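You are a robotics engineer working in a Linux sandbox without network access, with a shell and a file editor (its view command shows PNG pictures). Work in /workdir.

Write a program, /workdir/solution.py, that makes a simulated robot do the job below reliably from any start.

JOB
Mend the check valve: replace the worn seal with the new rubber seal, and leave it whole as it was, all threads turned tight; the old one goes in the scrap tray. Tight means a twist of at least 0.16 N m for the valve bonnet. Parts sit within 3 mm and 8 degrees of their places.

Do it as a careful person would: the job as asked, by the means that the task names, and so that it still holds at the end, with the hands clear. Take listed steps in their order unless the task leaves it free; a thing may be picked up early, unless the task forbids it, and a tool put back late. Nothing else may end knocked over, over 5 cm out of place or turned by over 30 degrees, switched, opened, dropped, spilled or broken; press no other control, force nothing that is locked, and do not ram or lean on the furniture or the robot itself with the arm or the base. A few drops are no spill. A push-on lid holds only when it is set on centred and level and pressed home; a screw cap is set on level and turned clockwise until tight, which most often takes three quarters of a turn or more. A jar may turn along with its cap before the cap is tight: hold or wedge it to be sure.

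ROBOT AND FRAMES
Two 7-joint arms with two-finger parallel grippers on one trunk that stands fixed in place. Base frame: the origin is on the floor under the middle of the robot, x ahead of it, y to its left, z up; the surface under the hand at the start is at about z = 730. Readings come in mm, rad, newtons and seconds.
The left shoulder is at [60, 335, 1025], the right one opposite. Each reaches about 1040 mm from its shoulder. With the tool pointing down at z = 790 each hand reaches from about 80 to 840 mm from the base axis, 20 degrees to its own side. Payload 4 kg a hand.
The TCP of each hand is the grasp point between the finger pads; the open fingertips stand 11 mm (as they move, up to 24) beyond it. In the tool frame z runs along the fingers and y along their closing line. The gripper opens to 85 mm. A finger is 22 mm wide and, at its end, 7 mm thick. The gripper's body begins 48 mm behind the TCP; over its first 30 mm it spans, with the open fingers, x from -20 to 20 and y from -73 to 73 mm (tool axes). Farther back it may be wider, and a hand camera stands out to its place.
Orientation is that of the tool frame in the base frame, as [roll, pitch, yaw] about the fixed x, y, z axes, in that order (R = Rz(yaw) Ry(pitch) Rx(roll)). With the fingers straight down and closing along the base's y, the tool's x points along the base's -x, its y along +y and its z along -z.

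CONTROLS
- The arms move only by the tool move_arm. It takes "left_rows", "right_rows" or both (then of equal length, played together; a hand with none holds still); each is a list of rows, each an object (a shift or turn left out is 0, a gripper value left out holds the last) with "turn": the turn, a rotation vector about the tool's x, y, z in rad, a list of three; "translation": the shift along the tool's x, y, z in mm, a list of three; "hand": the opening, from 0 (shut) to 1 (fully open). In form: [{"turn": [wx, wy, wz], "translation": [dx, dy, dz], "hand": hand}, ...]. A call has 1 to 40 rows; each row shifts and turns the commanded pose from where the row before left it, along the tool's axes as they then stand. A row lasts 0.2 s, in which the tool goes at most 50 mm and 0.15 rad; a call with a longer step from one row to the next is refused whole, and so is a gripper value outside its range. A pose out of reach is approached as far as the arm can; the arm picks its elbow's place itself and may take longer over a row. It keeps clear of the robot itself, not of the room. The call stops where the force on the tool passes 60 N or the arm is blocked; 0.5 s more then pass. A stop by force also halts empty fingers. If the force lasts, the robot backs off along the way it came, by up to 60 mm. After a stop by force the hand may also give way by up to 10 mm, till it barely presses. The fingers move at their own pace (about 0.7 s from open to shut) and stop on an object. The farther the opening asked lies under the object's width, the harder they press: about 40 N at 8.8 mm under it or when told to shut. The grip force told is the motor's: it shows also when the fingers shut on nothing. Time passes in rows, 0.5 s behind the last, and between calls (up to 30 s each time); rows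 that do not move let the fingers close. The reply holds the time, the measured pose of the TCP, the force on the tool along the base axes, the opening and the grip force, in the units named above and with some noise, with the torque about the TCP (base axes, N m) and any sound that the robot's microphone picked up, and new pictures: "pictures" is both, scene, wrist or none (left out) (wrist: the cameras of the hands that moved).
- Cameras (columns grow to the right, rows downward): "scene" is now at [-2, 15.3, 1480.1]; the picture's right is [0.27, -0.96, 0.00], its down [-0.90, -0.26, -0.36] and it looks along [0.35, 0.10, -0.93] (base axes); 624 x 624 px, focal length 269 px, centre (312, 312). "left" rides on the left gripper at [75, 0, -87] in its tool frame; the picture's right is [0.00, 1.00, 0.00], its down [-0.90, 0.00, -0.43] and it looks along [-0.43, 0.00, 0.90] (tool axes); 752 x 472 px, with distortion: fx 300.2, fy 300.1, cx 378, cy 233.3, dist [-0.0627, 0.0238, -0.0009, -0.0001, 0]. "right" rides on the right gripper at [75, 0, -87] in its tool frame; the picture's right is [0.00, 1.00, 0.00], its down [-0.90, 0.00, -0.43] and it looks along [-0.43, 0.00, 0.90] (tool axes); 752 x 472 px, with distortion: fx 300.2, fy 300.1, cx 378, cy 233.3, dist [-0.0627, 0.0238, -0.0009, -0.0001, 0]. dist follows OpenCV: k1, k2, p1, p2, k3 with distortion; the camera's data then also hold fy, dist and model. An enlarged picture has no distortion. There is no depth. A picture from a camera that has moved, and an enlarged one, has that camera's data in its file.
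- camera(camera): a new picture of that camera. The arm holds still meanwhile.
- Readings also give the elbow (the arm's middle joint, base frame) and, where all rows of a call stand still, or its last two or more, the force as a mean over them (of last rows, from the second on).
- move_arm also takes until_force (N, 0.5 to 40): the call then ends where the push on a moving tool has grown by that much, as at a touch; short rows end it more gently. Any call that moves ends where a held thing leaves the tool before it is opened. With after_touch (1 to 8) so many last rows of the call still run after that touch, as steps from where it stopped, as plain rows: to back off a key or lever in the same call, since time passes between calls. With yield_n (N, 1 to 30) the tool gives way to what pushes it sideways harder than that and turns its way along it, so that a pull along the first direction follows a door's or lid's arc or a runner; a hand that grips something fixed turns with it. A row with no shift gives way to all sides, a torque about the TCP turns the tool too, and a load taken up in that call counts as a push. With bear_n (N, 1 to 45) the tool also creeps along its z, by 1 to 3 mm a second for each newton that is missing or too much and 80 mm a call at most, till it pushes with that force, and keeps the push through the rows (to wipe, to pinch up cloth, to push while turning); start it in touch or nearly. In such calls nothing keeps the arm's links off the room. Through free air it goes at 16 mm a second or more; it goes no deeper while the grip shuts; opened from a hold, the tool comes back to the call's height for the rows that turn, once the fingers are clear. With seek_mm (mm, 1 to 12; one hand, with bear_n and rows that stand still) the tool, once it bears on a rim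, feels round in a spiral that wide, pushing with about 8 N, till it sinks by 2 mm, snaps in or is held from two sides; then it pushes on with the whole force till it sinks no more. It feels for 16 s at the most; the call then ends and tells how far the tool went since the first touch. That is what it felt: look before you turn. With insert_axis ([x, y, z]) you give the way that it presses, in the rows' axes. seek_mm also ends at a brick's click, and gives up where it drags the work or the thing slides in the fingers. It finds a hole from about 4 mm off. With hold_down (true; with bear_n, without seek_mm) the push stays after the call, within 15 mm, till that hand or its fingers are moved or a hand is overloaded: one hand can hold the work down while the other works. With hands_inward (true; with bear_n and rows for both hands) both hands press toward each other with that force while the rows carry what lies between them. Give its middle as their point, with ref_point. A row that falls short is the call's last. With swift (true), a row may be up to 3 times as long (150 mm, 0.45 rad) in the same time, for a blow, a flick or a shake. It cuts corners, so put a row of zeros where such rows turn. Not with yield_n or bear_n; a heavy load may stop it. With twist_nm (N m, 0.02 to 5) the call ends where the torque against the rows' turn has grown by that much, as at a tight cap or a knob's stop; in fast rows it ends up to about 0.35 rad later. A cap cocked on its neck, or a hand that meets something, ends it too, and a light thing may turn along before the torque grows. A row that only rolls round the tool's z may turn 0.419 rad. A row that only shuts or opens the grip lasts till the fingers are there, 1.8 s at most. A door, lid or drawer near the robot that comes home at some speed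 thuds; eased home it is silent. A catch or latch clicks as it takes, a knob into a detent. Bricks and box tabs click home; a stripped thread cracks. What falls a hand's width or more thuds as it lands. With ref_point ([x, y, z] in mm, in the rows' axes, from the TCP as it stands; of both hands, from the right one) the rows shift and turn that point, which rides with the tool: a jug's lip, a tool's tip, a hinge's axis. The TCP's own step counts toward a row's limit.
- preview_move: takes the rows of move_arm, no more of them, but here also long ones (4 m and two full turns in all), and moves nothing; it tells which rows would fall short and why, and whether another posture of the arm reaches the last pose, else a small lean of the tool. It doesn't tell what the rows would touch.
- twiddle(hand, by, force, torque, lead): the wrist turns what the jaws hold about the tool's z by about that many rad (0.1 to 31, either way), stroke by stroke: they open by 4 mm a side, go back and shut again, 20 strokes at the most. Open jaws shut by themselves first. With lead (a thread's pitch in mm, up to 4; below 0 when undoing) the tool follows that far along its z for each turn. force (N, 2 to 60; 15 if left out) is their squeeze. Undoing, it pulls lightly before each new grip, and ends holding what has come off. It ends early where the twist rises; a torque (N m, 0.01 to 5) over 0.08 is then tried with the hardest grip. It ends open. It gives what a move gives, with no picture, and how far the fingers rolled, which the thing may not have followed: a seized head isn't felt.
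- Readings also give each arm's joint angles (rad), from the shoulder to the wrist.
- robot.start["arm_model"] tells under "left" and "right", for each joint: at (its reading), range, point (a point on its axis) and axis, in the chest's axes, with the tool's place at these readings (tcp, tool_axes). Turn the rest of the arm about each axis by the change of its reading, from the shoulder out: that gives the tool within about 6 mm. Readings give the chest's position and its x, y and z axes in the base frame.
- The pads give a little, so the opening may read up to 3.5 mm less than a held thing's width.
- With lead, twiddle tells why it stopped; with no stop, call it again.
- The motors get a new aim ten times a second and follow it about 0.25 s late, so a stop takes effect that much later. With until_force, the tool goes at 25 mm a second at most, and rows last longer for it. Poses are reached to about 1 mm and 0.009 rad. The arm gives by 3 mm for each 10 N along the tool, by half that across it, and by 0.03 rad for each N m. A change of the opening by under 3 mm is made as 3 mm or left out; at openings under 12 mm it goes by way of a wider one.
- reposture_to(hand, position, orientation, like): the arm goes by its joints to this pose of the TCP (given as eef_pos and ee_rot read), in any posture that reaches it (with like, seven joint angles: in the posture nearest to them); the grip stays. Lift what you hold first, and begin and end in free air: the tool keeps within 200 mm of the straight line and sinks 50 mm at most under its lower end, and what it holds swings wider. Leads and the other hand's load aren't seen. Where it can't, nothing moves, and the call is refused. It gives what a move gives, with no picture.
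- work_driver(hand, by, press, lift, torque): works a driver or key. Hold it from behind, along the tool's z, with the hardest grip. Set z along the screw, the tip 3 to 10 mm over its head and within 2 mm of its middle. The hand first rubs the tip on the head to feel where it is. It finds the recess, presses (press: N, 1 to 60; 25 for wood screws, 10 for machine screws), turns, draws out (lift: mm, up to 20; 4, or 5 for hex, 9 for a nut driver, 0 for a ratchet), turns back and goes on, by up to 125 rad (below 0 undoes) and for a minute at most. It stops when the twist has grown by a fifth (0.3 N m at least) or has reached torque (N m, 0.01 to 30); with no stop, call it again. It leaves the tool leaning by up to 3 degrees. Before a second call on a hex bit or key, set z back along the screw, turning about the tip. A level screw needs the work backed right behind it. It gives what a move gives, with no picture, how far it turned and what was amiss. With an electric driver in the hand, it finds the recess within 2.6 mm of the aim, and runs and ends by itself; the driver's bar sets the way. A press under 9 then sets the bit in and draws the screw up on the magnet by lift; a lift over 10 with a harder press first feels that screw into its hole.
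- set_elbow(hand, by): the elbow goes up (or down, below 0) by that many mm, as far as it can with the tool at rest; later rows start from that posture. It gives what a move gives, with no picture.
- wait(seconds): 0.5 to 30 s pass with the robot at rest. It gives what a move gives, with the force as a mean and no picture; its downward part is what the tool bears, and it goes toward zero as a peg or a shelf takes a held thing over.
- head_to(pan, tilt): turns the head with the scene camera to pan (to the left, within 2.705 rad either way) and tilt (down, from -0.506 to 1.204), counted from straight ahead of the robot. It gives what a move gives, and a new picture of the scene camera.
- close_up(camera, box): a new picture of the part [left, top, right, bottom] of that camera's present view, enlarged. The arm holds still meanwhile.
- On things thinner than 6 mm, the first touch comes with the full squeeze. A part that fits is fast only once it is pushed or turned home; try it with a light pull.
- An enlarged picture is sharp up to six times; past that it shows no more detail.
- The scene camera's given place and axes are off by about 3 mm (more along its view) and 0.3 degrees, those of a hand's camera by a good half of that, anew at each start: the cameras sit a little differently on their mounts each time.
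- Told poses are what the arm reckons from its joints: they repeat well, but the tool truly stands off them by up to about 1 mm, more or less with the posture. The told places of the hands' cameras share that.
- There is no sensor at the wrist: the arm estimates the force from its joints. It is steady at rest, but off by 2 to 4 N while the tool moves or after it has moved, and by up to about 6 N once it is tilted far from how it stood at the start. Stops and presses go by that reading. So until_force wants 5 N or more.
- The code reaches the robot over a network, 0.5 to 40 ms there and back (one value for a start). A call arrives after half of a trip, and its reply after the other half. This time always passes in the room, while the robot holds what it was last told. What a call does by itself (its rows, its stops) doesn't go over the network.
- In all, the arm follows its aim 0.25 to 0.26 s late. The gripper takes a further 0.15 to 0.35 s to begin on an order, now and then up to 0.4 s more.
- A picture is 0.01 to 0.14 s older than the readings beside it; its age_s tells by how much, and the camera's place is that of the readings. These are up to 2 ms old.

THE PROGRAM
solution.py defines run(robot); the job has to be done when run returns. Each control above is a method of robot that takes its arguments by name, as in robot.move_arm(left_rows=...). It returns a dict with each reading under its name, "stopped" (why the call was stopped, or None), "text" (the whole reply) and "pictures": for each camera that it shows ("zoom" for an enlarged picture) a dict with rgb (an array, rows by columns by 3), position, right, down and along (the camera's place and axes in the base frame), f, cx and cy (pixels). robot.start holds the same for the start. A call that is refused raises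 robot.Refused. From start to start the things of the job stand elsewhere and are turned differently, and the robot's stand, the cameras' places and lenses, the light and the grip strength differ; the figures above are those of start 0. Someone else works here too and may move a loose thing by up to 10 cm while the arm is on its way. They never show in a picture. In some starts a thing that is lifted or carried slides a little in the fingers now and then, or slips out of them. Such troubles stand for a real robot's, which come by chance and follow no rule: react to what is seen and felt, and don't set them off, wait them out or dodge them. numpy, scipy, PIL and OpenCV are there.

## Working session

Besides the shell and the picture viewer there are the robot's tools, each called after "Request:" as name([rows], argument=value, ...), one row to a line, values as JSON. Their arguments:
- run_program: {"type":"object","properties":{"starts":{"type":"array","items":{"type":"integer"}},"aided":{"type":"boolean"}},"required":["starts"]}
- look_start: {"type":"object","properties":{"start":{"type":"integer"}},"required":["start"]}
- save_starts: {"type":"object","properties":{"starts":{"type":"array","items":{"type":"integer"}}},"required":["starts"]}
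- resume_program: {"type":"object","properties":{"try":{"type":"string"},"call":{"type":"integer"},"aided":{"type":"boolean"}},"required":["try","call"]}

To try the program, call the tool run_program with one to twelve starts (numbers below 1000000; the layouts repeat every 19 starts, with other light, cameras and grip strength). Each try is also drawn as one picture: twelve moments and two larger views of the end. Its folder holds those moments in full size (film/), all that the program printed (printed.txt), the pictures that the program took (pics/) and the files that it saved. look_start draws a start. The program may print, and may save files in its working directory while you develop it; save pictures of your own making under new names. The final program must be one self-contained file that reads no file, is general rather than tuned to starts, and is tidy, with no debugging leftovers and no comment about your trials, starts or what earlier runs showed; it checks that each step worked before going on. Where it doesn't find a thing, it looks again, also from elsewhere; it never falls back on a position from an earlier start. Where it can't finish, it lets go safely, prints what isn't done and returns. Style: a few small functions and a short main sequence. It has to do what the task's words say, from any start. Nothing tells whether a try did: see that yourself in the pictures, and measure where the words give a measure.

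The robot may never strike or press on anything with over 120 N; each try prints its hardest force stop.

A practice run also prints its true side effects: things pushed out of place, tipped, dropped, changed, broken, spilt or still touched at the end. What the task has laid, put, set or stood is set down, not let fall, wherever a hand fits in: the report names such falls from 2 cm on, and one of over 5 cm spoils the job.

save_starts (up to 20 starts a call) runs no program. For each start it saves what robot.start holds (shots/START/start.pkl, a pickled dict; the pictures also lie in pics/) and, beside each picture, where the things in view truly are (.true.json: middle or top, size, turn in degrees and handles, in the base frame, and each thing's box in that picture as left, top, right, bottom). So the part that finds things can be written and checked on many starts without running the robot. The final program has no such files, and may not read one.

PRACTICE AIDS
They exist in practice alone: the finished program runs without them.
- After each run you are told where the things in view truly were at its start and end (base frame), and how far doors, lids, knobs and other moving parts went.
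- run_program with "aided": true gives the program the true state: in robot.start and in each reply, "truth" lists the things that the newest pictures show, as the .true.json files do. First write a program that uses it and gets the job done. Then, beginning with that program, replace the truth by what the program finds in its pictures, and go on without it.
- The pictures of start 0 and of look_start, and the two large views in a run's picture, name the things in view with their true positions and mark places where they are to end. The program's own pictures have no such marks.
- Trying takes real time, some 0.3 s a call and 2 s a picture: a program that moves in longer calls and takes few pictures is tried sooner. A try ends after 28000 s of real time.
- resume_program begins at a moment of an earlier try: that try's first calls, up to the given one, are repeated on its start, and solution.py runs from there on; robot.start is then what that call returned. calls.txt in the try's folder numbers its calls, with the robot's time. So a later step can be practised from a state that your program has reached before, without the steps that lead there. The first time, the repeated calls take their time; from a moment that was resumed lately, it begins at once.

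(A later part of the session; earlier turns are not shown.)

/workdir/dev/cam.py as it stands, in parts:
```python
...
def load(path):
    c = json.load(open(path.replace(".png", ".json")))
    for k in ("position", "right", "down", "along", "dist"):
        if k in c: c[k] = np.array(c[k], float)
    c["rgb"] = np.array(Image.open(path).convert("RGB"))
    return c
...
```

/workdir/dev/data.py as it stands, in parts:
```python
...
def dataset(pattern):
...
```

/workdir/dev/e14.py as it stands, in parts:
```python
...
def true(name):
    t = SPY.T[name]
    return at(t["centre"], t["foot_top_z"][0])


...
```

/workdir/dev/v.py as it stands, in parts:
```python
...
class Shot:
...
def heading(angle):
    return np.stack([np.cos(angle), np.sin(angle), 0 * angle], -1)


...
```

View /tmp/a.png

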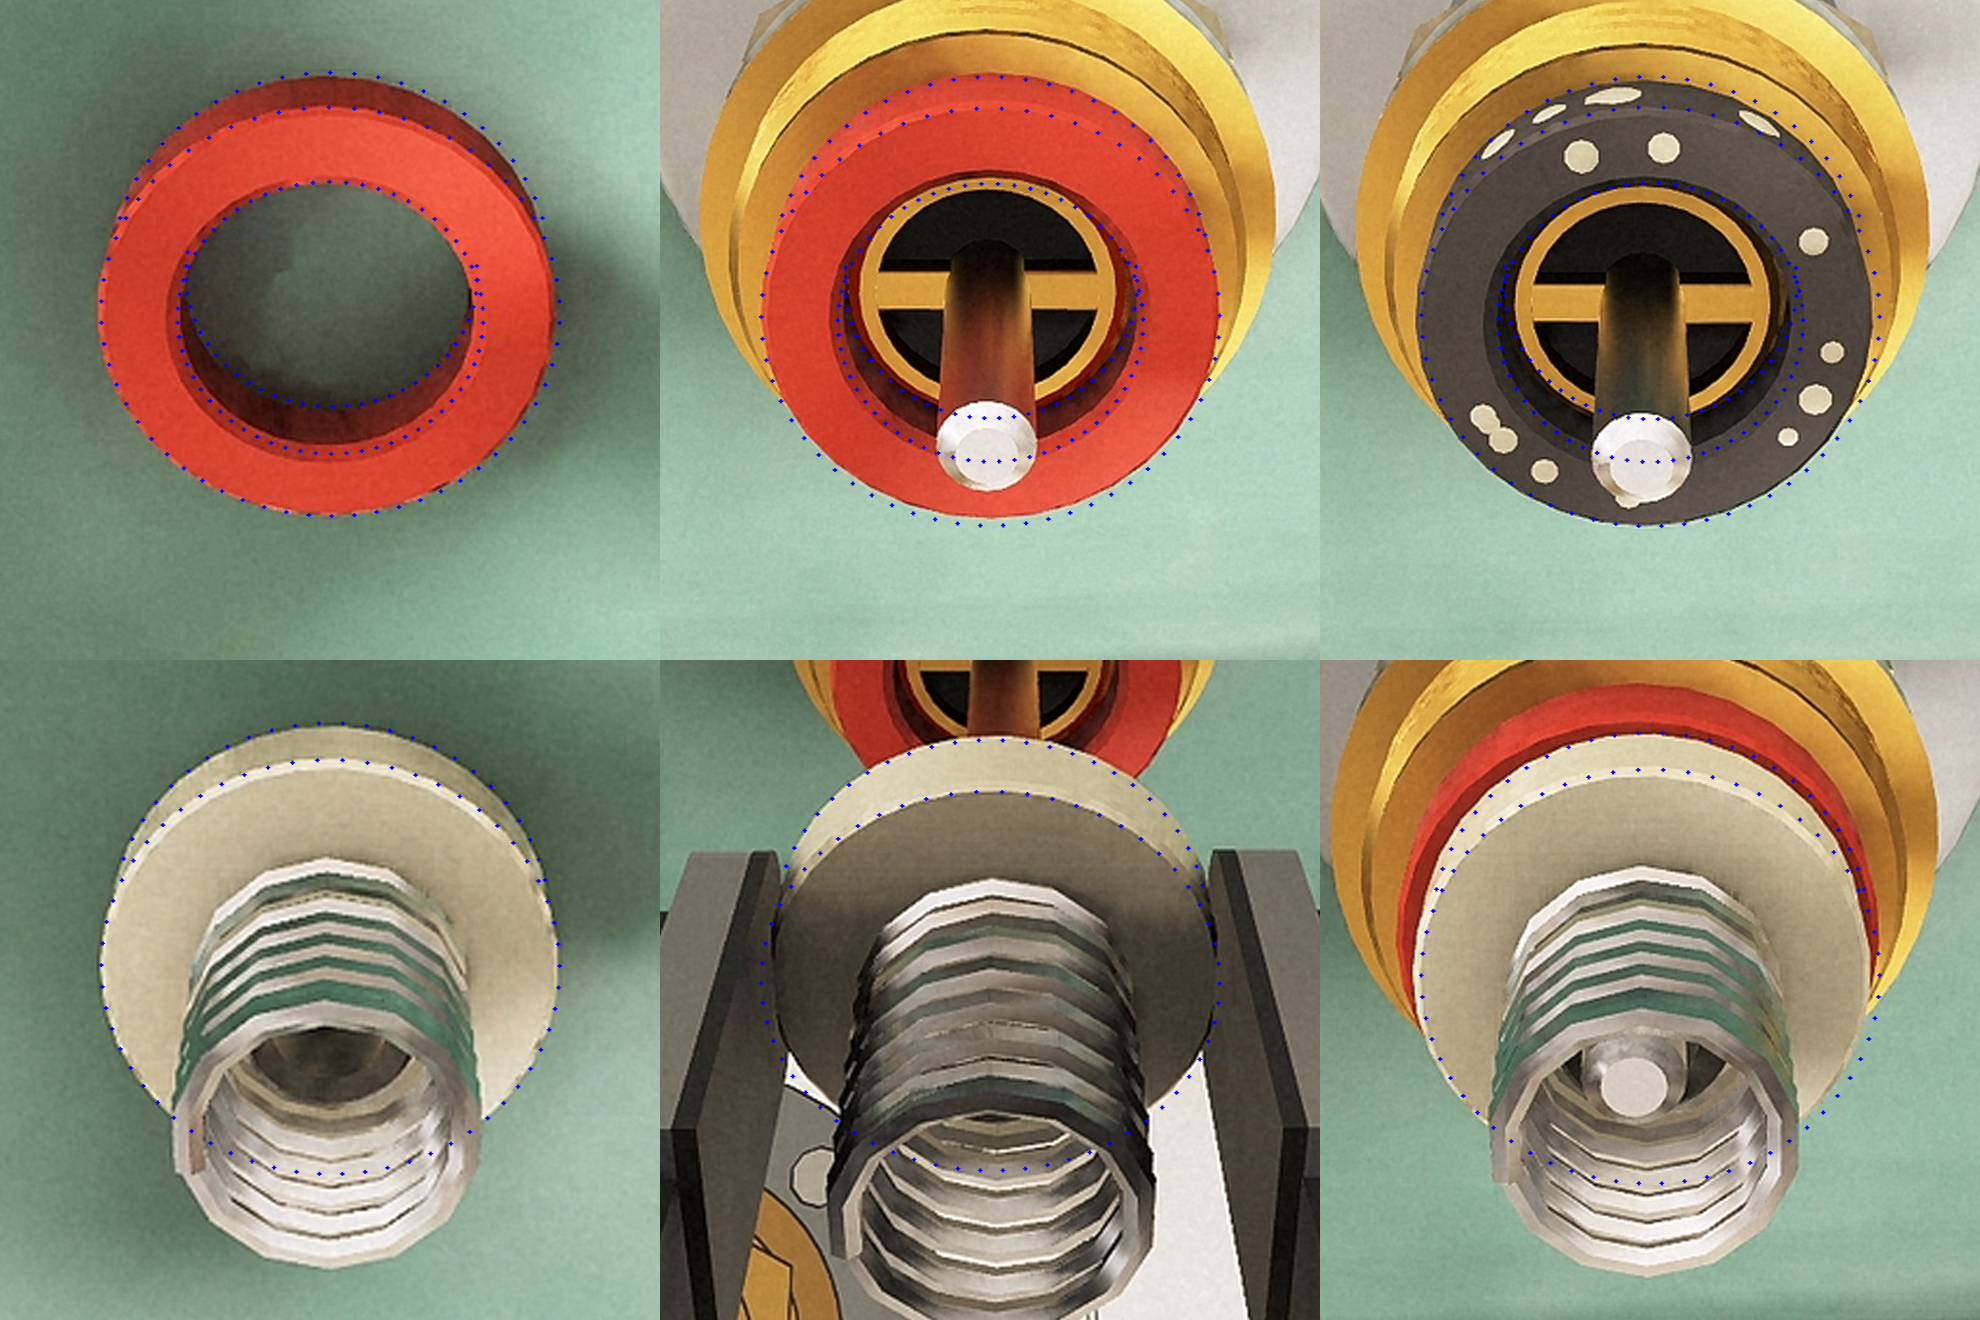

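```bash
cd /workdir; cat > /tmp/t5.py <<'EOF'
import sys, pickle; sys.path.insert(0, "/workdir/dev")
from data import *; import v; from v import *
D = dataset("/workdir/runs/01[78]_start*"); skew = pickle.load(open("/tmp/skew.pkl", "rb"))
rng = np.random.default_rng(0)
runs = sorted({e["run"] for e in D})
S, V = {}, {}
def shot(e):
    if e["file"] not in S:
        a = e["yaw"]; R = np.array([[np.cos(a), -np.sin(a), 0], [np.sin(a), np.cos(a), 0], [0, 0, 1]])
        S[e["file"]] = Shot(load(e["file"]), R @ skew[e["run"]])
    return S[e["file"]]
EE = {r: [e for e in D if e["run"] == r] for r in runs}
for r in runs:
    E = EE[r]; V[r] = np.mean([fit(shot(e), BONNET, np.r_[e["T"]["valve bonnet"]["c"][:2], 786], 2)[0] for e in E[1:4]], 0) * [1, 1, 0]
full = v.outline
def sil(part, foot, turn, eye):
    angle = (np.arange(60) + 0.5) * np.pi / 30
    points, normals = [], []
    for radius, low, high, sides in part.walls:
        rim = foot + heading(angle) * abs(radius); normal = np.sign(radius) * heading(angle)
        facing = ((eye - rim) * normal).sum(1) > 0
        points.append(rim + UP * np.where(facing, low, high)[:, None]); normals.append(normal)
    return np.concatenate(points), np.concatenate(normals)
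def test(label, part, k, z, reach):
    out = []
    for r in runs:
        E = EE[r]; foot = V[r] + UP * z
        if k == 8: foot = foot + E[8]["tcp"] - E[7]["tcp"]
        f, _, q = fit(shot(E[k]), part, foot + [*rng.uniform(-1, 1, 2) * (reach - 1), 0], reach)
        out.append(np.r_[f - foot, q])
    out = np.array(out)
    print("   ", label.ljust(6), "mean", out.mean(0).round(2), "sd", out.std(0).round(2), "max", abs(out[:, :3]).max(0).round(1), "qmin %.2f" % out[:, 3].min())
for name, o in (("full", full), ("sil", sil)):
    v.outline = o
    for walls in (((18.9, 0.6, 8.4, 60),), ((18.75, 0.6, 8.4, 60),)):
        print(name, walls); p = DISC._replace(walls=walls)
        test("stack", p, 6, 807, 2); test("grip", p, 7, 807, 4); test("held", p, 8, 807, 4)
    for walls in (((20.9, 0.9, 8.1, 60), (-14, 0.9, 8.1, 60)), ((20.9, 0.9, 8.1, 60),), ((20.75, 0.9, 8.1, 60),)):
        print(name, walls); test("seat", WORN._replace(walls=walls), 10, 798, 6)
EOF
python3 /tmp/t5.py
```

```text
full ((18.9, 0.6, 8.4, 60),)
    stack  mean [-1.62 -0.1   1.92  0.66] sd [1.23 0.38 1.77 0.14] max [4.4 0.8 4.3] qmin 0.45
    grip   mean [ 0.02 -0.15 -0.12  0.63] sd [1.41 0.69 0.84 0.09] max [4.  1.2 2.3] qmin 0.42
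    held   mean [-0.07 -0.19  0.18  0.64] sd [0.72 0.71 0.68 0.07] max [2.3 1.3 1.7] qmin 0.48
full ((18.75, 0.6, 8.4, 60),)
    stack  mean [-1.64 -0.1   1.45  0.67] sd [0.59 0.39 2.45 0.11] max [2.7 0.8 4.3] qmin 0.48
    grip   mean [-0.22 -0.19  0.46  0.61] sd [1.65 0.76 1.11 0.09] max [5.2 1.7 2.1] qmin 0.49
    held   mean [-0.59 -0.16  0.81  0.63] sd [0.6  0.73 0.74 0.07] max [1.5 1.4 2. ] qmin 0.49
full ((20.9, 0.9, 8.1, 60), (-14, 0.9, 8.1, 60))
    seat   mean [-0.03 -0.23  0.34  0.43] sd [0.64 0.51 1.12 0.03] max [1.1 1.1 2.1] qmin 0.38
full ((20.9, 0.9, 8.1, 60),)
    seat   mean [-0.29 -0.22  1.12  0.77] sd [0.53 0.51 0.28 0.02] max [1.1 1.1 1.4] qmin 0.73
full ((20.75, 0.9, 8.1, 60),)
    seat   mean [-0.81 -0.22  2.3   0.77] sd [0.53 0.51 0.29 0.02] max [1.5 1.1 2.6] qmin 0.71
sil ((18.9, 0.6, 8.4, 60),)
    stack  mean [-0.78 -0.09  1.81  0.78] sd [0.4  0.38 0.64 0.05] max [1.3 0.8 3. ] qmin 0.65
    grip   mean [-0.24 -0.15  0.27  0.71] sd [0.35 0.68 0.37 0.04] max [0.9 1.1 1. ] qmin 0.65
    held   mean [-0.18 -0.16  0.05  0.73] sd [0.39 0.72 0.72 0.07] max [0.9 1.4 1.8] qmin 0.57
sil ((18.75, 0.6, 8.4, 60),)
    stack  mean [-1.35 -0.09  3.01  0.79] sd [0.39 0.38 0.63 0.04] max [1.9 0.8 4.2] qmin 0.68
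    grip   mean [-0.81 -0.15  1.09  0.71] sd [0.35 0.68 0.35 0.04] max [1.5 1.2 1.8] qmin 0.65
    held   mean [-0.74 -0.16  0.86  0.72] sd [0.39 0.72 0.7  0.06] max [1.5 1.4 2. ] qmin 0.57
sil ((20.9, 0.9, 8.1, 60), (-14, 0.9, 8.1, 60))
    seat   mean [ 0.24 -0.21  0.32  0.56] sd [0.6  0.51 0.39 0.03] max [1.6 1.1 0.9] qmin 0.51
sil ((20.9, 0.9, 8.1, 60),)
    seat   mean [-0.22 -0.21  1.02  0.92] sd [0.52 0.51 0.29 0.02] max [1.1 1.1 1.4] qmin 0.88
sil ((20.75, 0.9, 8.1, 60),)
    seat   mean [-0.76 -0.22  2.21  0.91] sd [0.51 0.51 0.28 0.02] max [1.4 1.1 2.5] qmin 0.88
```

```bash
cd /workdir; for s in 0 13; do sed -n '/== disc back/,$p' runs/017_start$s/printed.txt | grep -v "~ valve spring" | cut -c1-330 | sed -n '8,200p' | grep -v "camera\|close_up" | awk 'NR<=22 || NR>=46' ; echo; done | cut -c1-260 | head -120
```

```text
  [97] move_arm  t130.9 p[311.0, 129.8, 766.8] yaw0.00 F[0.4, -1.5, 0.5] Tz0.04 w52.5/0.0 j7 1.37 
  [98] move_arm {'until_force': 12} t132.0 p[311.0, 129.1, 754.7] yaw0.00 F[0.2, -0.2, 1.0] Tz0.23 w52.5/0.0 j7 1.36 
  [99] move_arm  t133.1 p[311.5, 130.4, 754.7] yaw0.00 F[0.8, -0.5, 1.5] Tz0.14 w37.7/32.1 j7 1.36 
  [100] move_arm  t134.9 p[311.1, 129.5, 885.4] yaw0.00 F[0.1, -0.4, -0.1] Tz-0.09 w37.7/31.9 j7 1.47 
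        ~ valve disc [311.0, 129.0, 870.0] yaw -82.0 tilt 0 [861.0, 879.0] rel [ -0.1  -0.5 -15.4]
  [101] move_arm  t136.7 p[410.9, 49.2, 884.4] yaw0.00 F[0.5, -0.6, -0.5] Tz-0.02 w37.7/32.2 j7 1.69 
        ~ valve disc [411.0, 49.0, 869.0] yaw -82.0 tilt 0 [860.0, 878.0] rel [  0.1  -0.2 -15.4]
  [103] move_arm  t137.7 p[410.9, 50.1, 869.4] yaw0.00 F[0.3, -0.9, 0.4] Tz0.11 w37.7/32.2 j7 1.68 
        ~ valve disc [411.0, 50.0, 854.0] yaw -82.0 tilt 0 [845.0, 863.0] rel [  0.1  -0.1 -15.4]
  [104] move_arm {'until_force': 12} t141.0 p[410.1, 50.5, 831.7] yaw0.00 F[0.5, 0.0, 0.5] Tz0.11 w37.7/32.3 j7 1.65 stopped in row 11 (right hand): the force on the tool changed by as much as was asked; the commanded pose now lies on the row's line, as far al
        ~ rubber seal [411.0, 50.0, 803.0] yaw 112.0 tilt 0 [798.0, 807.0] rel [  0.9  -0.5 -28.7]
        ~ valve disc [410.0, 51.0, 816.0] yaw -82.0 tilt 0 [807.0, 825.0] rel [ -0.1   0.5 -15.7]
  [105] move_arm  t142.1 p[410.2, 50.5, 831.6] yaw0.00 F[1.1, 0.0, 0.0] Tz0.11 w52.5/0.1 j7 1.65 
        ~ rubber seal [411.0, 50.0, 802.0] yaw 112.0 tilt 0 [798.0, 807.0] rel [  0.8  -0.5 -29.6]
  [106] move_arm  t143.4 p[410.5, 49.4, 884.8] yaw0.00 F[0.4, -1.0, 0.9] Tz-0.05 w52.5/0.2 j7 1.70 
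== bonnet back
  [108] move_arm  t144.1 p[410.4, 48.9, 905.1] yaw-0.00 F[0.1, -0.1, 0.4] Tz-0.04 w52.5/0.0 j7 1.71 
  [109] move_arm  t145.7 p[310.0, -140.6, 904.3] yaw-0.00 F[0.4, -1.0, 1.4] Tz-0.03 w85.1/0.1 j7 1.72 
  [111] move_arm  t146.4 p[310.2, -140.3, 904.1] yaw-0.00 F[0.6, -0.9, 1.0] Tz-0.07 w85.1/0.0 j7 1.72 
  [112] move_arm  t147.3 p[310.4, -140.2, 849.2] yaw0.00 F[0.5, -0.6, 0.1] Tz0.04 w85.1/0.2 j7 1.58 
  [114] move_arm  t148.5 p[309.4, -139.7, 787.5] yaw0.00 F[0.2, -0.1, 1.2] Tz-0.02 w85.1/0.2 j7 1.40 
  [115] move_arm {'until_force': 12} t149.6 p[309.9, -139.7, 775.5] yaw0.00 F[1.2, -0.3, 1.0] Tz0.00 w85.1/0.1 j7 1.36 
  [134] move_arm  t186.9 p[409.3, 50.5, 832.7] yaw0.01 F[0.4, 0.9, 0.7] Tz-0.09 w70.3/0.1 j7 1.62 
  [135] move_arm  t187.6 p[409.1, 50.1, 833.3] yaw0.02 F[-0.1, 1.0, 0.7] Tz-0.08 w70.3/0.1 j7 1.62 
  [136] move_arm  t188.7 p[409.1, 49.8, 833.5] yaw0.02 F[-0.6, 0.1, 1.1] Tz-0.07 w58.5/39.8 j7 1.62 
  [137] move_arm {'twist_nm': 0.35} t193.5 p[410.5, 48.8, 831.9] yaw2.09 F[2.1, -4.6, 0.0] Tz-0.18 w58.5/39.3 j7 -1.15 
        ~ valve bonnet [410.0, 50.0, 829.0] yaw 25.0 tilt 0 [788.0, 869.0] rel [-0.5  1.2 -2.9]
  [138] move_arm  t195.0 p[410.4, 48.9, 831.9] yaw2.09 F[0.8, 0.9, 0.4] Tz-0.09 w69.9/0.1 j7 -1.15 
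  [139] move_arm  t198.7 p[410.3, 50.0, 832.0] yaw0.01 F[0.9, -0.6, 1.0] Tz0.01 w69.9/0.0 j7 1.67 
  [140] move_arm  t199.4 p[409.6, 51.3, 833.1] yaw0.01 F[1.2, -1.2, 0.1] Tz-0.05 w69.9/0.0 j7 1.67 
  [141] move_arm  t200.6 p[409.3, 49.8, 832.3] yaw0.01 F[-0.1, -2.9, 1.5] Tz-0.01 w58.5/39.9 j7 1.67 
  [142] move_arm {'twist_nm': 0.35} t204.3 p[410.3, 49.3, 830.9] yaw2.09 F[2.1, -3.8, 0.9] Tz0.04 w58.5/40.0 j7 -1.20 
        ~ valve bonnet [410.0, 50.0, 827.0] yaw 144.0 tilt 0 [787.0, 868.0] rel [-0.3  0.7 -3.9]
  [143] move_arm  t205.8 p[410.3, 49.4, 831.0] yaw2.09 F[0.8, -0.4, 0.2] Tz0.06 w69.9/0.0 j7 -1.20 
  [144] move_arm  t209.7 p[409.6, 50.5, 832.0] yaw0.01 F[0.7, -0.9, 0.7] Tz-0.09 w69.9/0.1 j7 1.62 
  [145] move_arm  t210.5 p[409.6, 50.3, 831.7] yaw0.01 F[0.4, -0.9, 1.1] Tz-0.08 w69.9/0.1 j7 1.62 
  [146] move_arm  t211.8 p[409.7, 49.9, 831.1] yaw0.01 F[0.2, -2.3, 2.2] Tz0.07 w58.1/40.2 j7 1.61 
  [147] move_arm {'twist_nm': 0.35} t214.1 p[410.5, 50.8, 830.4] yaw-2.09 F[1.4, -0.7, 0.9] Tz-0.22 w58.5/39.9 j7 0.32 stopped in row 7 (right hand): the torque grew by the amount asked; the commanded pose is now the measured one
        ~ valve bonnet [410.0, 50.0, 827.0] yaw 37.0 tilt 0 [786.0, 867.0] rel [-0.5 -0.8 -3.4]
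  [148] move_arm  t215.3 p[410.5, 50.8, 830.4] yaw-2.09 F[1.0, -1.0, 1.3] Tz0.02 w69.9/0.0 j7 0.32 
  [149] move_arm  t216.2 p[410.5, 51.4, 830.3] yaw-1.49 F[0.1, -0.5, 0.0] Tz-0.05 w69.9/0.1 j7 0.60 
  [150] move_arm  t216.9 p[410.3, 50.1, 831.6] yaw-1.49 F[0.5, 0.4, 0.8] Tz-0.10 w69.9/0.1 j7 0.60 
  [151] twiddle {'by': 2.0, 'force': 40, 'torque': 0.38, 'lead': 2.3} t229.9 p[410.1, 50.4, 831.4] yaw-1.67 F[0.5, -0.3, 0.5] Tz0.01 w72.2/0.1 j7 0.45 fingers rolled: 0.035 | strokes: 2 | stopped: the twist at the wrist rose to the torque asked for
        ~ valve bonnet [410.0, 50.0, 827.0] yaw 28.0 tilt 0 [786.0, 867.0] rel [-0.1 -0.4 -4.4]
  [152] move_arm  t230.8 p[409.8, 49.0, 905.4] yaw-1.67 F[-0.7, -0.1, -0.7] Tz-0.06 w85.1/0.1 j7 0.48 
  [154] move_arm  t232.8 p[410.3, 49.1, 904.7] yaw0.00 F[1.0, -0.5, -0.1] Tz0.09 w85.1/0.1 j7 1.53 
  [155] move_arm  t233.9 p[369.9, 49.1, 1000.5] yaw-0.00 F[1.2, -0.6, 1.0] Tz-0.07 w85.1/0.1 j7 1.50 

  [116] move_arm  t160.5 p[459.9, -179.8, 766.3] yaw-0.00 F[-0.5, 0.7, 1.0] Tz-0.06 w52.0/0.0 j7 1.85 
  [117] move_arm {'until_force': 12} t161.6 p[460.2, -180.1, 754.2] yaw-0.00 F[-0.8, 0.0, 1.7] Tz-0.09 w52.0/0.0 j7 1.83 
  [118] move_arm  t162.9 p[460.0, -180.1, 754.2] yaw-0.00 F[-0.7, 0.0, 1.6] Tz-0.09 w38.0/25.7 j7 1.83 
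  [119] move_arm  t164.7 p[460.6, -180.6, 885.5] yaw0.00 F[0.7, 1.1, 0.6] Tz-0.15 w38.0/24.9 j7 2.02 
        ~ valve disc [461.0, -181.0, 870.0] yaw -90.0 tilt 0 [861.0, 879.0] rel [  0.4  -0.4 -15.5]
  [120] move_arm  t166.8 p[509.4, 0.1, 885.1] yaw0.00 F[-0.1, -0.2, 0.0] Tz-0.16 w38.0/25.1 j7 1.94 
        ~ valve disc [510.0, 0.0, 870.0] yaw -90.0 tilt 0 [861.0, 879.0] rel [  0.6  -0.1 -15.1]
  [122] move_arm  t167.7 p[509.6, -0.1, 870.1] yaw0.00 F[-1.0, -0.3, 1.1] Tz-0.02 w38.0/25.3 j7 1.93 
        ~ valve disc [510.0, 0.0, 855.0] yaw -90.0 tilt 0 [846.0, 864.0] rel [  0.4   0.1 -15.1]
  [123] move_arm {'until_force': 12} t170.7 p[509.9, 0.2, 831.2] yaw0.00 F[-2.7, -1.1, 9.1] Tz-0.13 w38.0/25.2 j7 1.90 
        ~ valve disc [510.0, 0.0, 816.0] yaw -90.0 tilt 0 [807.0, 825.0] rel [  0.1  -0.2 -15.2]
  [124] move_arm  t172.2 p[509.7, 0.1, 831.2] yaw0.00 F[-0.9, 0.9, 0.1] Tz-0.11 w52.0/0.1 j7 1.90 
  [125] move_arm  t173.3 p[509.4, -0.1, 883.4] yaw0.00 F[-0.2, 1.0, -0.4] Tz-0.24 w52.0/0.0 j7 1.94 
== bonnet back
  [127] move_arm  t174.1 p[509.3, -0.6, 903.7] yaw0.00 F[-0.1, -0.5, 1.6] Tz-0.14 w52.0/0.1 j7 1.96 
  [128] move_arm  t176.1 p[382.1, 59.8, 902.8] yaw0.00 F[-0.4, 0.3, 2.3] Tz-0.12 w84.9/0.1 j7 1.65 
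  [130] move_arm  t177.6 p[380.9, 59.3, 904.0] yaw0.00 F[-0.5, 0.1, 1.1] Tz-0.16 w84.9/0.0 j7 1.65 
  [131] move_arm  t178.5 p[380.2, 60.2, 849.4] yaw0.00 F[-0.5, -0.1, 0.7] Tz-0.09 w84.9/0.1 j7 1.60 
  [133] move_arm  t179.7 p[380.4, 59.9, 787.5] yaw0.00 F[-1.9, 1.3, 0.4] Tz0.00 w84.9/0.0 j7 1.53 
  [134] move_arm {'until_force': 12} t180.9 p[380.5, 59.7, 775.1] yaw0.00 F[-1.0, -0.2, 1.1] Tz0.01 w84.9/0.1 j7 1.52 
  [135] move_arm  t182.3 p[380.6, 59.8, 775.2] yaw0.00 F[-1.0, 0.5, 1.1] Tz0.02 w58.0/27.2 j7 1.52 
  [136] move_arm  t183.8 p[380.9, 59.6, 912.3] yaw0.00 F[0.0, 0.9, -3.3] Tz-0.24 w58.0/27.4 j7 1.66 
  [155] move_arm  t219.7 p[509.6, 0.4, 833.8] yaw-0.01 F[-0.3, 1.4, -0.6] Tz-0.08 w58.4/27.9 j7 1.89 
  [156] move_arm {'twist_nm': 0.35} t223.5 p[510.1, 0.5, 832.5] yaw2.08 F[2.2, -0.2, 1.8] Tz-0.30 w58.4/27.8 j7 -1.06 
        ~ valve bonnet [510.0, 0.0, 829.0] yaw 28.0 tilt 0 [788.0, 869.0] rel [-0.1 -0.5 -3.5]
  [157] move_arm  t224.7 p[509.5, 0.0, 832.3] yaw2.08 F[-1.6, -0.5, 1.8] Tz-0.21 w70.4/0.0 j7 -1.07 
  [158] move_arm  t228.5 p[510.0, 0.2, 833.0] yaw0.01 F[-0.2, 0.2, 1.3] Tz-0.07 w70.4/0.1 j7 1.86 
  [159] move_arm  t229.2 p[509.8, 0.2, 832.2] yaw0.01 F[-0.1, 0.6, 1.4] Tz-0.15 w70.4/0.0 j7 1.86 
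  [160] move_arm  t230.5 p[509.9, 0.6, 832.6] yaw0.02 F[0.6, 1.7, 2.0] Tz-0.20 w58.4/28.0 j7 1.87 
  [161] move_arm {'twist_nm': 0.35} t234.4 p[510.0, 0.1, 831.2] yaw2.09 F[1.1, 2.2, 0.1] Tz-0.11 w58.4/27.7 j7 -1.02 
        ~ valve bonnet [510.0, 0.0, 827.0] yaw 147.0 tilt 0 [787.0, 868.0] rel [ 0.  -0.1 -4.2]
  [162] move_arm  t235.5 p[509.7, -0.1, 831.2] yaw2.09 F[0.1, 1.1, -0.5] Tz-0.11 w69.9/0.1 j7 -1.03 
  [163] move_arm  t239.3 p[510.3, -0.4, 831.0] yaw0.00 F[-1.1, 1.6, 0.7] Tz-0.04 w69.9/0.1 j7 1.85 
  [164] move_arm  t240.0 p[509.7, -0.1, 830.7] yaw-0.00 F[-1.4, 1.3, 0.8] Tz-0.17 w69.9/0.2 j7 1.85 
  [165] move_arm  t241.1 p[509.8, 0.2, 831.0] yaw0.01 F[-0.6, 3.3, 0.6] Tz-0.09 w57.5/27.6 j7 1.85 
  [166] move_arm {'twist_nm': 0.35} t243.5 p[509.4, -0.4, 829.8] yaw-2.12 F[-3.6, 1.1, 0.4] Tz-0.33 w58.4/27.8 j7 0.44 stopped in row 7 (right hand): the torque grew by the amount asked; the commanded pose is now the measured one
        ~ valve bonnet [510.0, 0.0, 827.0] yaw 38.0 tilt 0 [786.0, 867.0] rel [ 0.6  0.4 -2.8]
  [167] move_arm  t244.7 p[510.1, 0.5, 829.8] yaw-2.11 F[0.3, 3.0, 0.5] Tz-0.10 w69.9/0.0 j7 0.46 
  [168] move_arm  t245.7 p[510.2, 0.3, 830.2] yaw-1.50 F[-0.2, -0.2, -0.4] Tz-0.14 w69.9/0.1 j7 0.77 
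  [169] move_arm  t246.4 p[510.4, 0.2, 831.5] yaw-1.50 F[-0.4, 0.7, -0.4] Tz-0.12 w70.4/0.1 j7 0.77 
  [170] twiddle {'by': 2.0, 'force': 40, 'torque': 0.38, 'lead': 2.3} t259.3 p[509.8, 0.0, 832.4] yaw-1.67 F[0.0, 0.4, 1.4] Tz-0.26 w72.5/0.1 j7 0.63 fingers rolled: 0.017 | strokes: 2 | stopped: the twist at the wrist rose to the torque asked for
        ~ valve bonnet [510.0, 0.0, 827.0] yaw 29.0 tilt 0 [786.0, 867.0] rel [ 0.2  0.  -5.4]
  [171] move_arm  t260.7 p[510.3, -0.4, 905.2] yaw-1.67 F[0.4, 0.4, 0.4] Tz-0.05 w85.1/0.0 j7 0.66 
  [173] move_arm  t262.5 p[510.4, -0.3, 905.0] yaw0.01 F[-0.5, -0.3, 0.2] Tz-0.06 w85.1/0.0 j7 1.83 
  [174] move_arm  t263.6 p[469.8, 0.3, 1000.5] yaw0.00 F[0.0, 0.1, -0.7] Tz-0.13 w85.1/0.0 j7 1.81 
```

Request:
save_starts(starts=[19,26,35,38,45,54,25,44,1007,1016])

```text
shots/19: start.pkl, pics/000_scene.true.json, pics/000_right.true.json, pics/000_left.true.json
shots/26: start.pkl, pics/000_scene.true.json, pics/000_right.true.json, pics/000_left.true.json
shots/35: start.pkl, pics/000_scene.true.json, pics/000_right.true.json, pics/000_left.true.json
shots/38: start.pkl, pics/000_scene.true.json, pics/000_right.true.json, pics/000_left.true.json
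shots/45: start.pkl, pics/000_scene.true.json, pics/000_right.true.json, pics/000_left.true.json
shots/54: start.pkl, pics/000_scene.true.json, pics/000_right.true.json, pics/000_left.true.json
shots/25: start.pkl, pics/000_scene.true.json, pics/000_right.true.json, pics/000_left.true.json
shots/44: start.pkl, pics/000_scene.true.json, pics/000_right.true.json, pics/000_left.true.json
shots/1007: start.pkl, pics/000_scene.true.json, pics/000_right.true.json, pics/000_left.true.json
shots/1016: start.pkl, pics/000_scene.true.json, pics/000_right.true.json, pics/000_left.true.json
```

```bash
cd /workdir; python3 - <<'EOF'
import pickle, numpy as np, json, glob
for s in (0, 19, 38, 1007, 7, 26, 45, 16, 35, 54, 6, 25, 44, 9, 1016):
    r = pickle.load(open(f"shots/{s}/start.pkl", "rb")); T = {}
    for f in glob.glob(f"shots/{s}/pics/*.true.json"):
        for t in json.load(open(f))["things"]: T[t["name"]] = t
    print(s, s % 19, r["right_eef_pos"], r["right_ee_rot"], r["right_joint angles"][6], r["left_eef_pos"], [T[n]["centre"] for n in ("valve bonnet", "rubber seal", "scrap tray") if n in T])
EOF
```

```text
0 0 [372.8, -51.2, 1047.8] [3.141, 0.0, -3.142] 2.363 [398.9, 229.3, 1125.8] [[410.0, 50.0, 827.0], [379.0, -45.0, 734.0], [400.0, 250.0, 744.0]]
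19 0 [447.5, -107.2, 1122.4] [3.142, 0.0, 3.142] 2.498 [511.8, 362.2, 1053.8] [[410.0, 50.0, 827.0], [379.0, -45.0, 734.0], [400.0, 250.0, 744.0]]
38 0 [453.0, -75.9, 1073.1] [3.142, -0.002, -3.141] 2.468 [462.7, 284.7, 1051.3] [[410.0, 50.0, 827.0], [379.0, -45.0, 734.0], [400.0, 250.0, 744.0]]
1007 0 [445.4, -114.9, 1077.1] [-3.141, 0.0, -3.141] 2.499 [386.2, 249.2, 1114.0] [[410.0, 50.0, 827.0], [379.0, -45.0, 734.0], [400.0, 250.0, 744.0]]
7 7 [464.5, -391.1, 1082.6] [3.141, 0.0, -3.142] -2.677 [454.0, 75.9, 1078.7] [[410.0, -100.0, 827.0], [389.0, -348.0, 734.0], [400.0, 100.0, 744.0]]
26 7 [405.6, -362.4, 1143.0] [-3.141, 0.002, 3.141] 2.567 [457.4, 44.8, 1152.6] [[410.0, -100.0, 827.0], [389.0, -348.0, 734.0], [400.0, 100.0, 744.0]]
45 7 [524.3, -462.5, 1053.5] [3.141, 0.002, -3.14] -2.496 [455.2, 66.3, 1073.7] [[410.0, -100.0, 827.0], [389.0, -348.0, 734.0], [400.0, 100.0, 744.0]]
16 16 [500.8, -378.1, 1064.4] [3.141, 0.002, -3.14] -2.588 [454.4, 70.1, 1114.5] [[460.0, -100.0, 827.0], [340.0, -300.0, 734.0], [450.0, 100.0, 744.0]]
35 16 [452.6, -300.7, 1095.0] [-3.141, 0.0, -3.141] 2.534 [458.7, 35.5, 1152.3] [[460.0, -100.0, 827.0], [340.0, -300.0, 734.0], [450.0, 100.0, 744.0]]
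54 16 [461.9, -285.7, 1046.4] [-3.14, 0.0, -3.14] 2.461 [443.5, 121.7, 1098.1] [[460.0, -100.0, 827.0], [340.0, -300.0, 734.0], [450.0, 100.0, 744.0]]
6 6 [435.6, -146.2, 1089.6] [3.14, 0.002, -3.14] 2.478 [439.4, 319.5, 1124.2] [[560.0, 50.0, 827.0], [508.0, 123.0, 734.0], [550.0, 250.0, 744.0]]
25 6 [446.6, -109.1, 1132.7] [-3.142, 0.0, -3.142] 2.51 [399.3, 227.6, 1116.3] [[560.0, 50.0, 827.0], [508.0, 123.0, 734.0], [550.0, 250.0, 744.0]]
44 6 [452.1, -81.5, 1114.8] [-3.141, 0.0, -3.14] 2.487 [407.5, 212.8, 1084.4] [[560.0, 50.0, 827.0], [508.0, 123.0, 734.0], [550.0, 250.0, 744.0]]
9 9 [443.2, -120.3, 1043.1] [3.142, -0.003, -3.141] 2.405 [492.9, 228.6, 1046.4] [[410.0, 0.0, 827.0], [428.0, 92.0, 734.0], [400.0, 200.0, 744.0]]
1016 9 [432.2, -156.8, 1121.8] [3.14, 0.0, -3.141] 2.505 [483.2, 248.6, 1068.6] [[410.0, 0.0, 827.0], [428.0, 92.0, 734.0], [400.0, 200.0, 744.0]]
```

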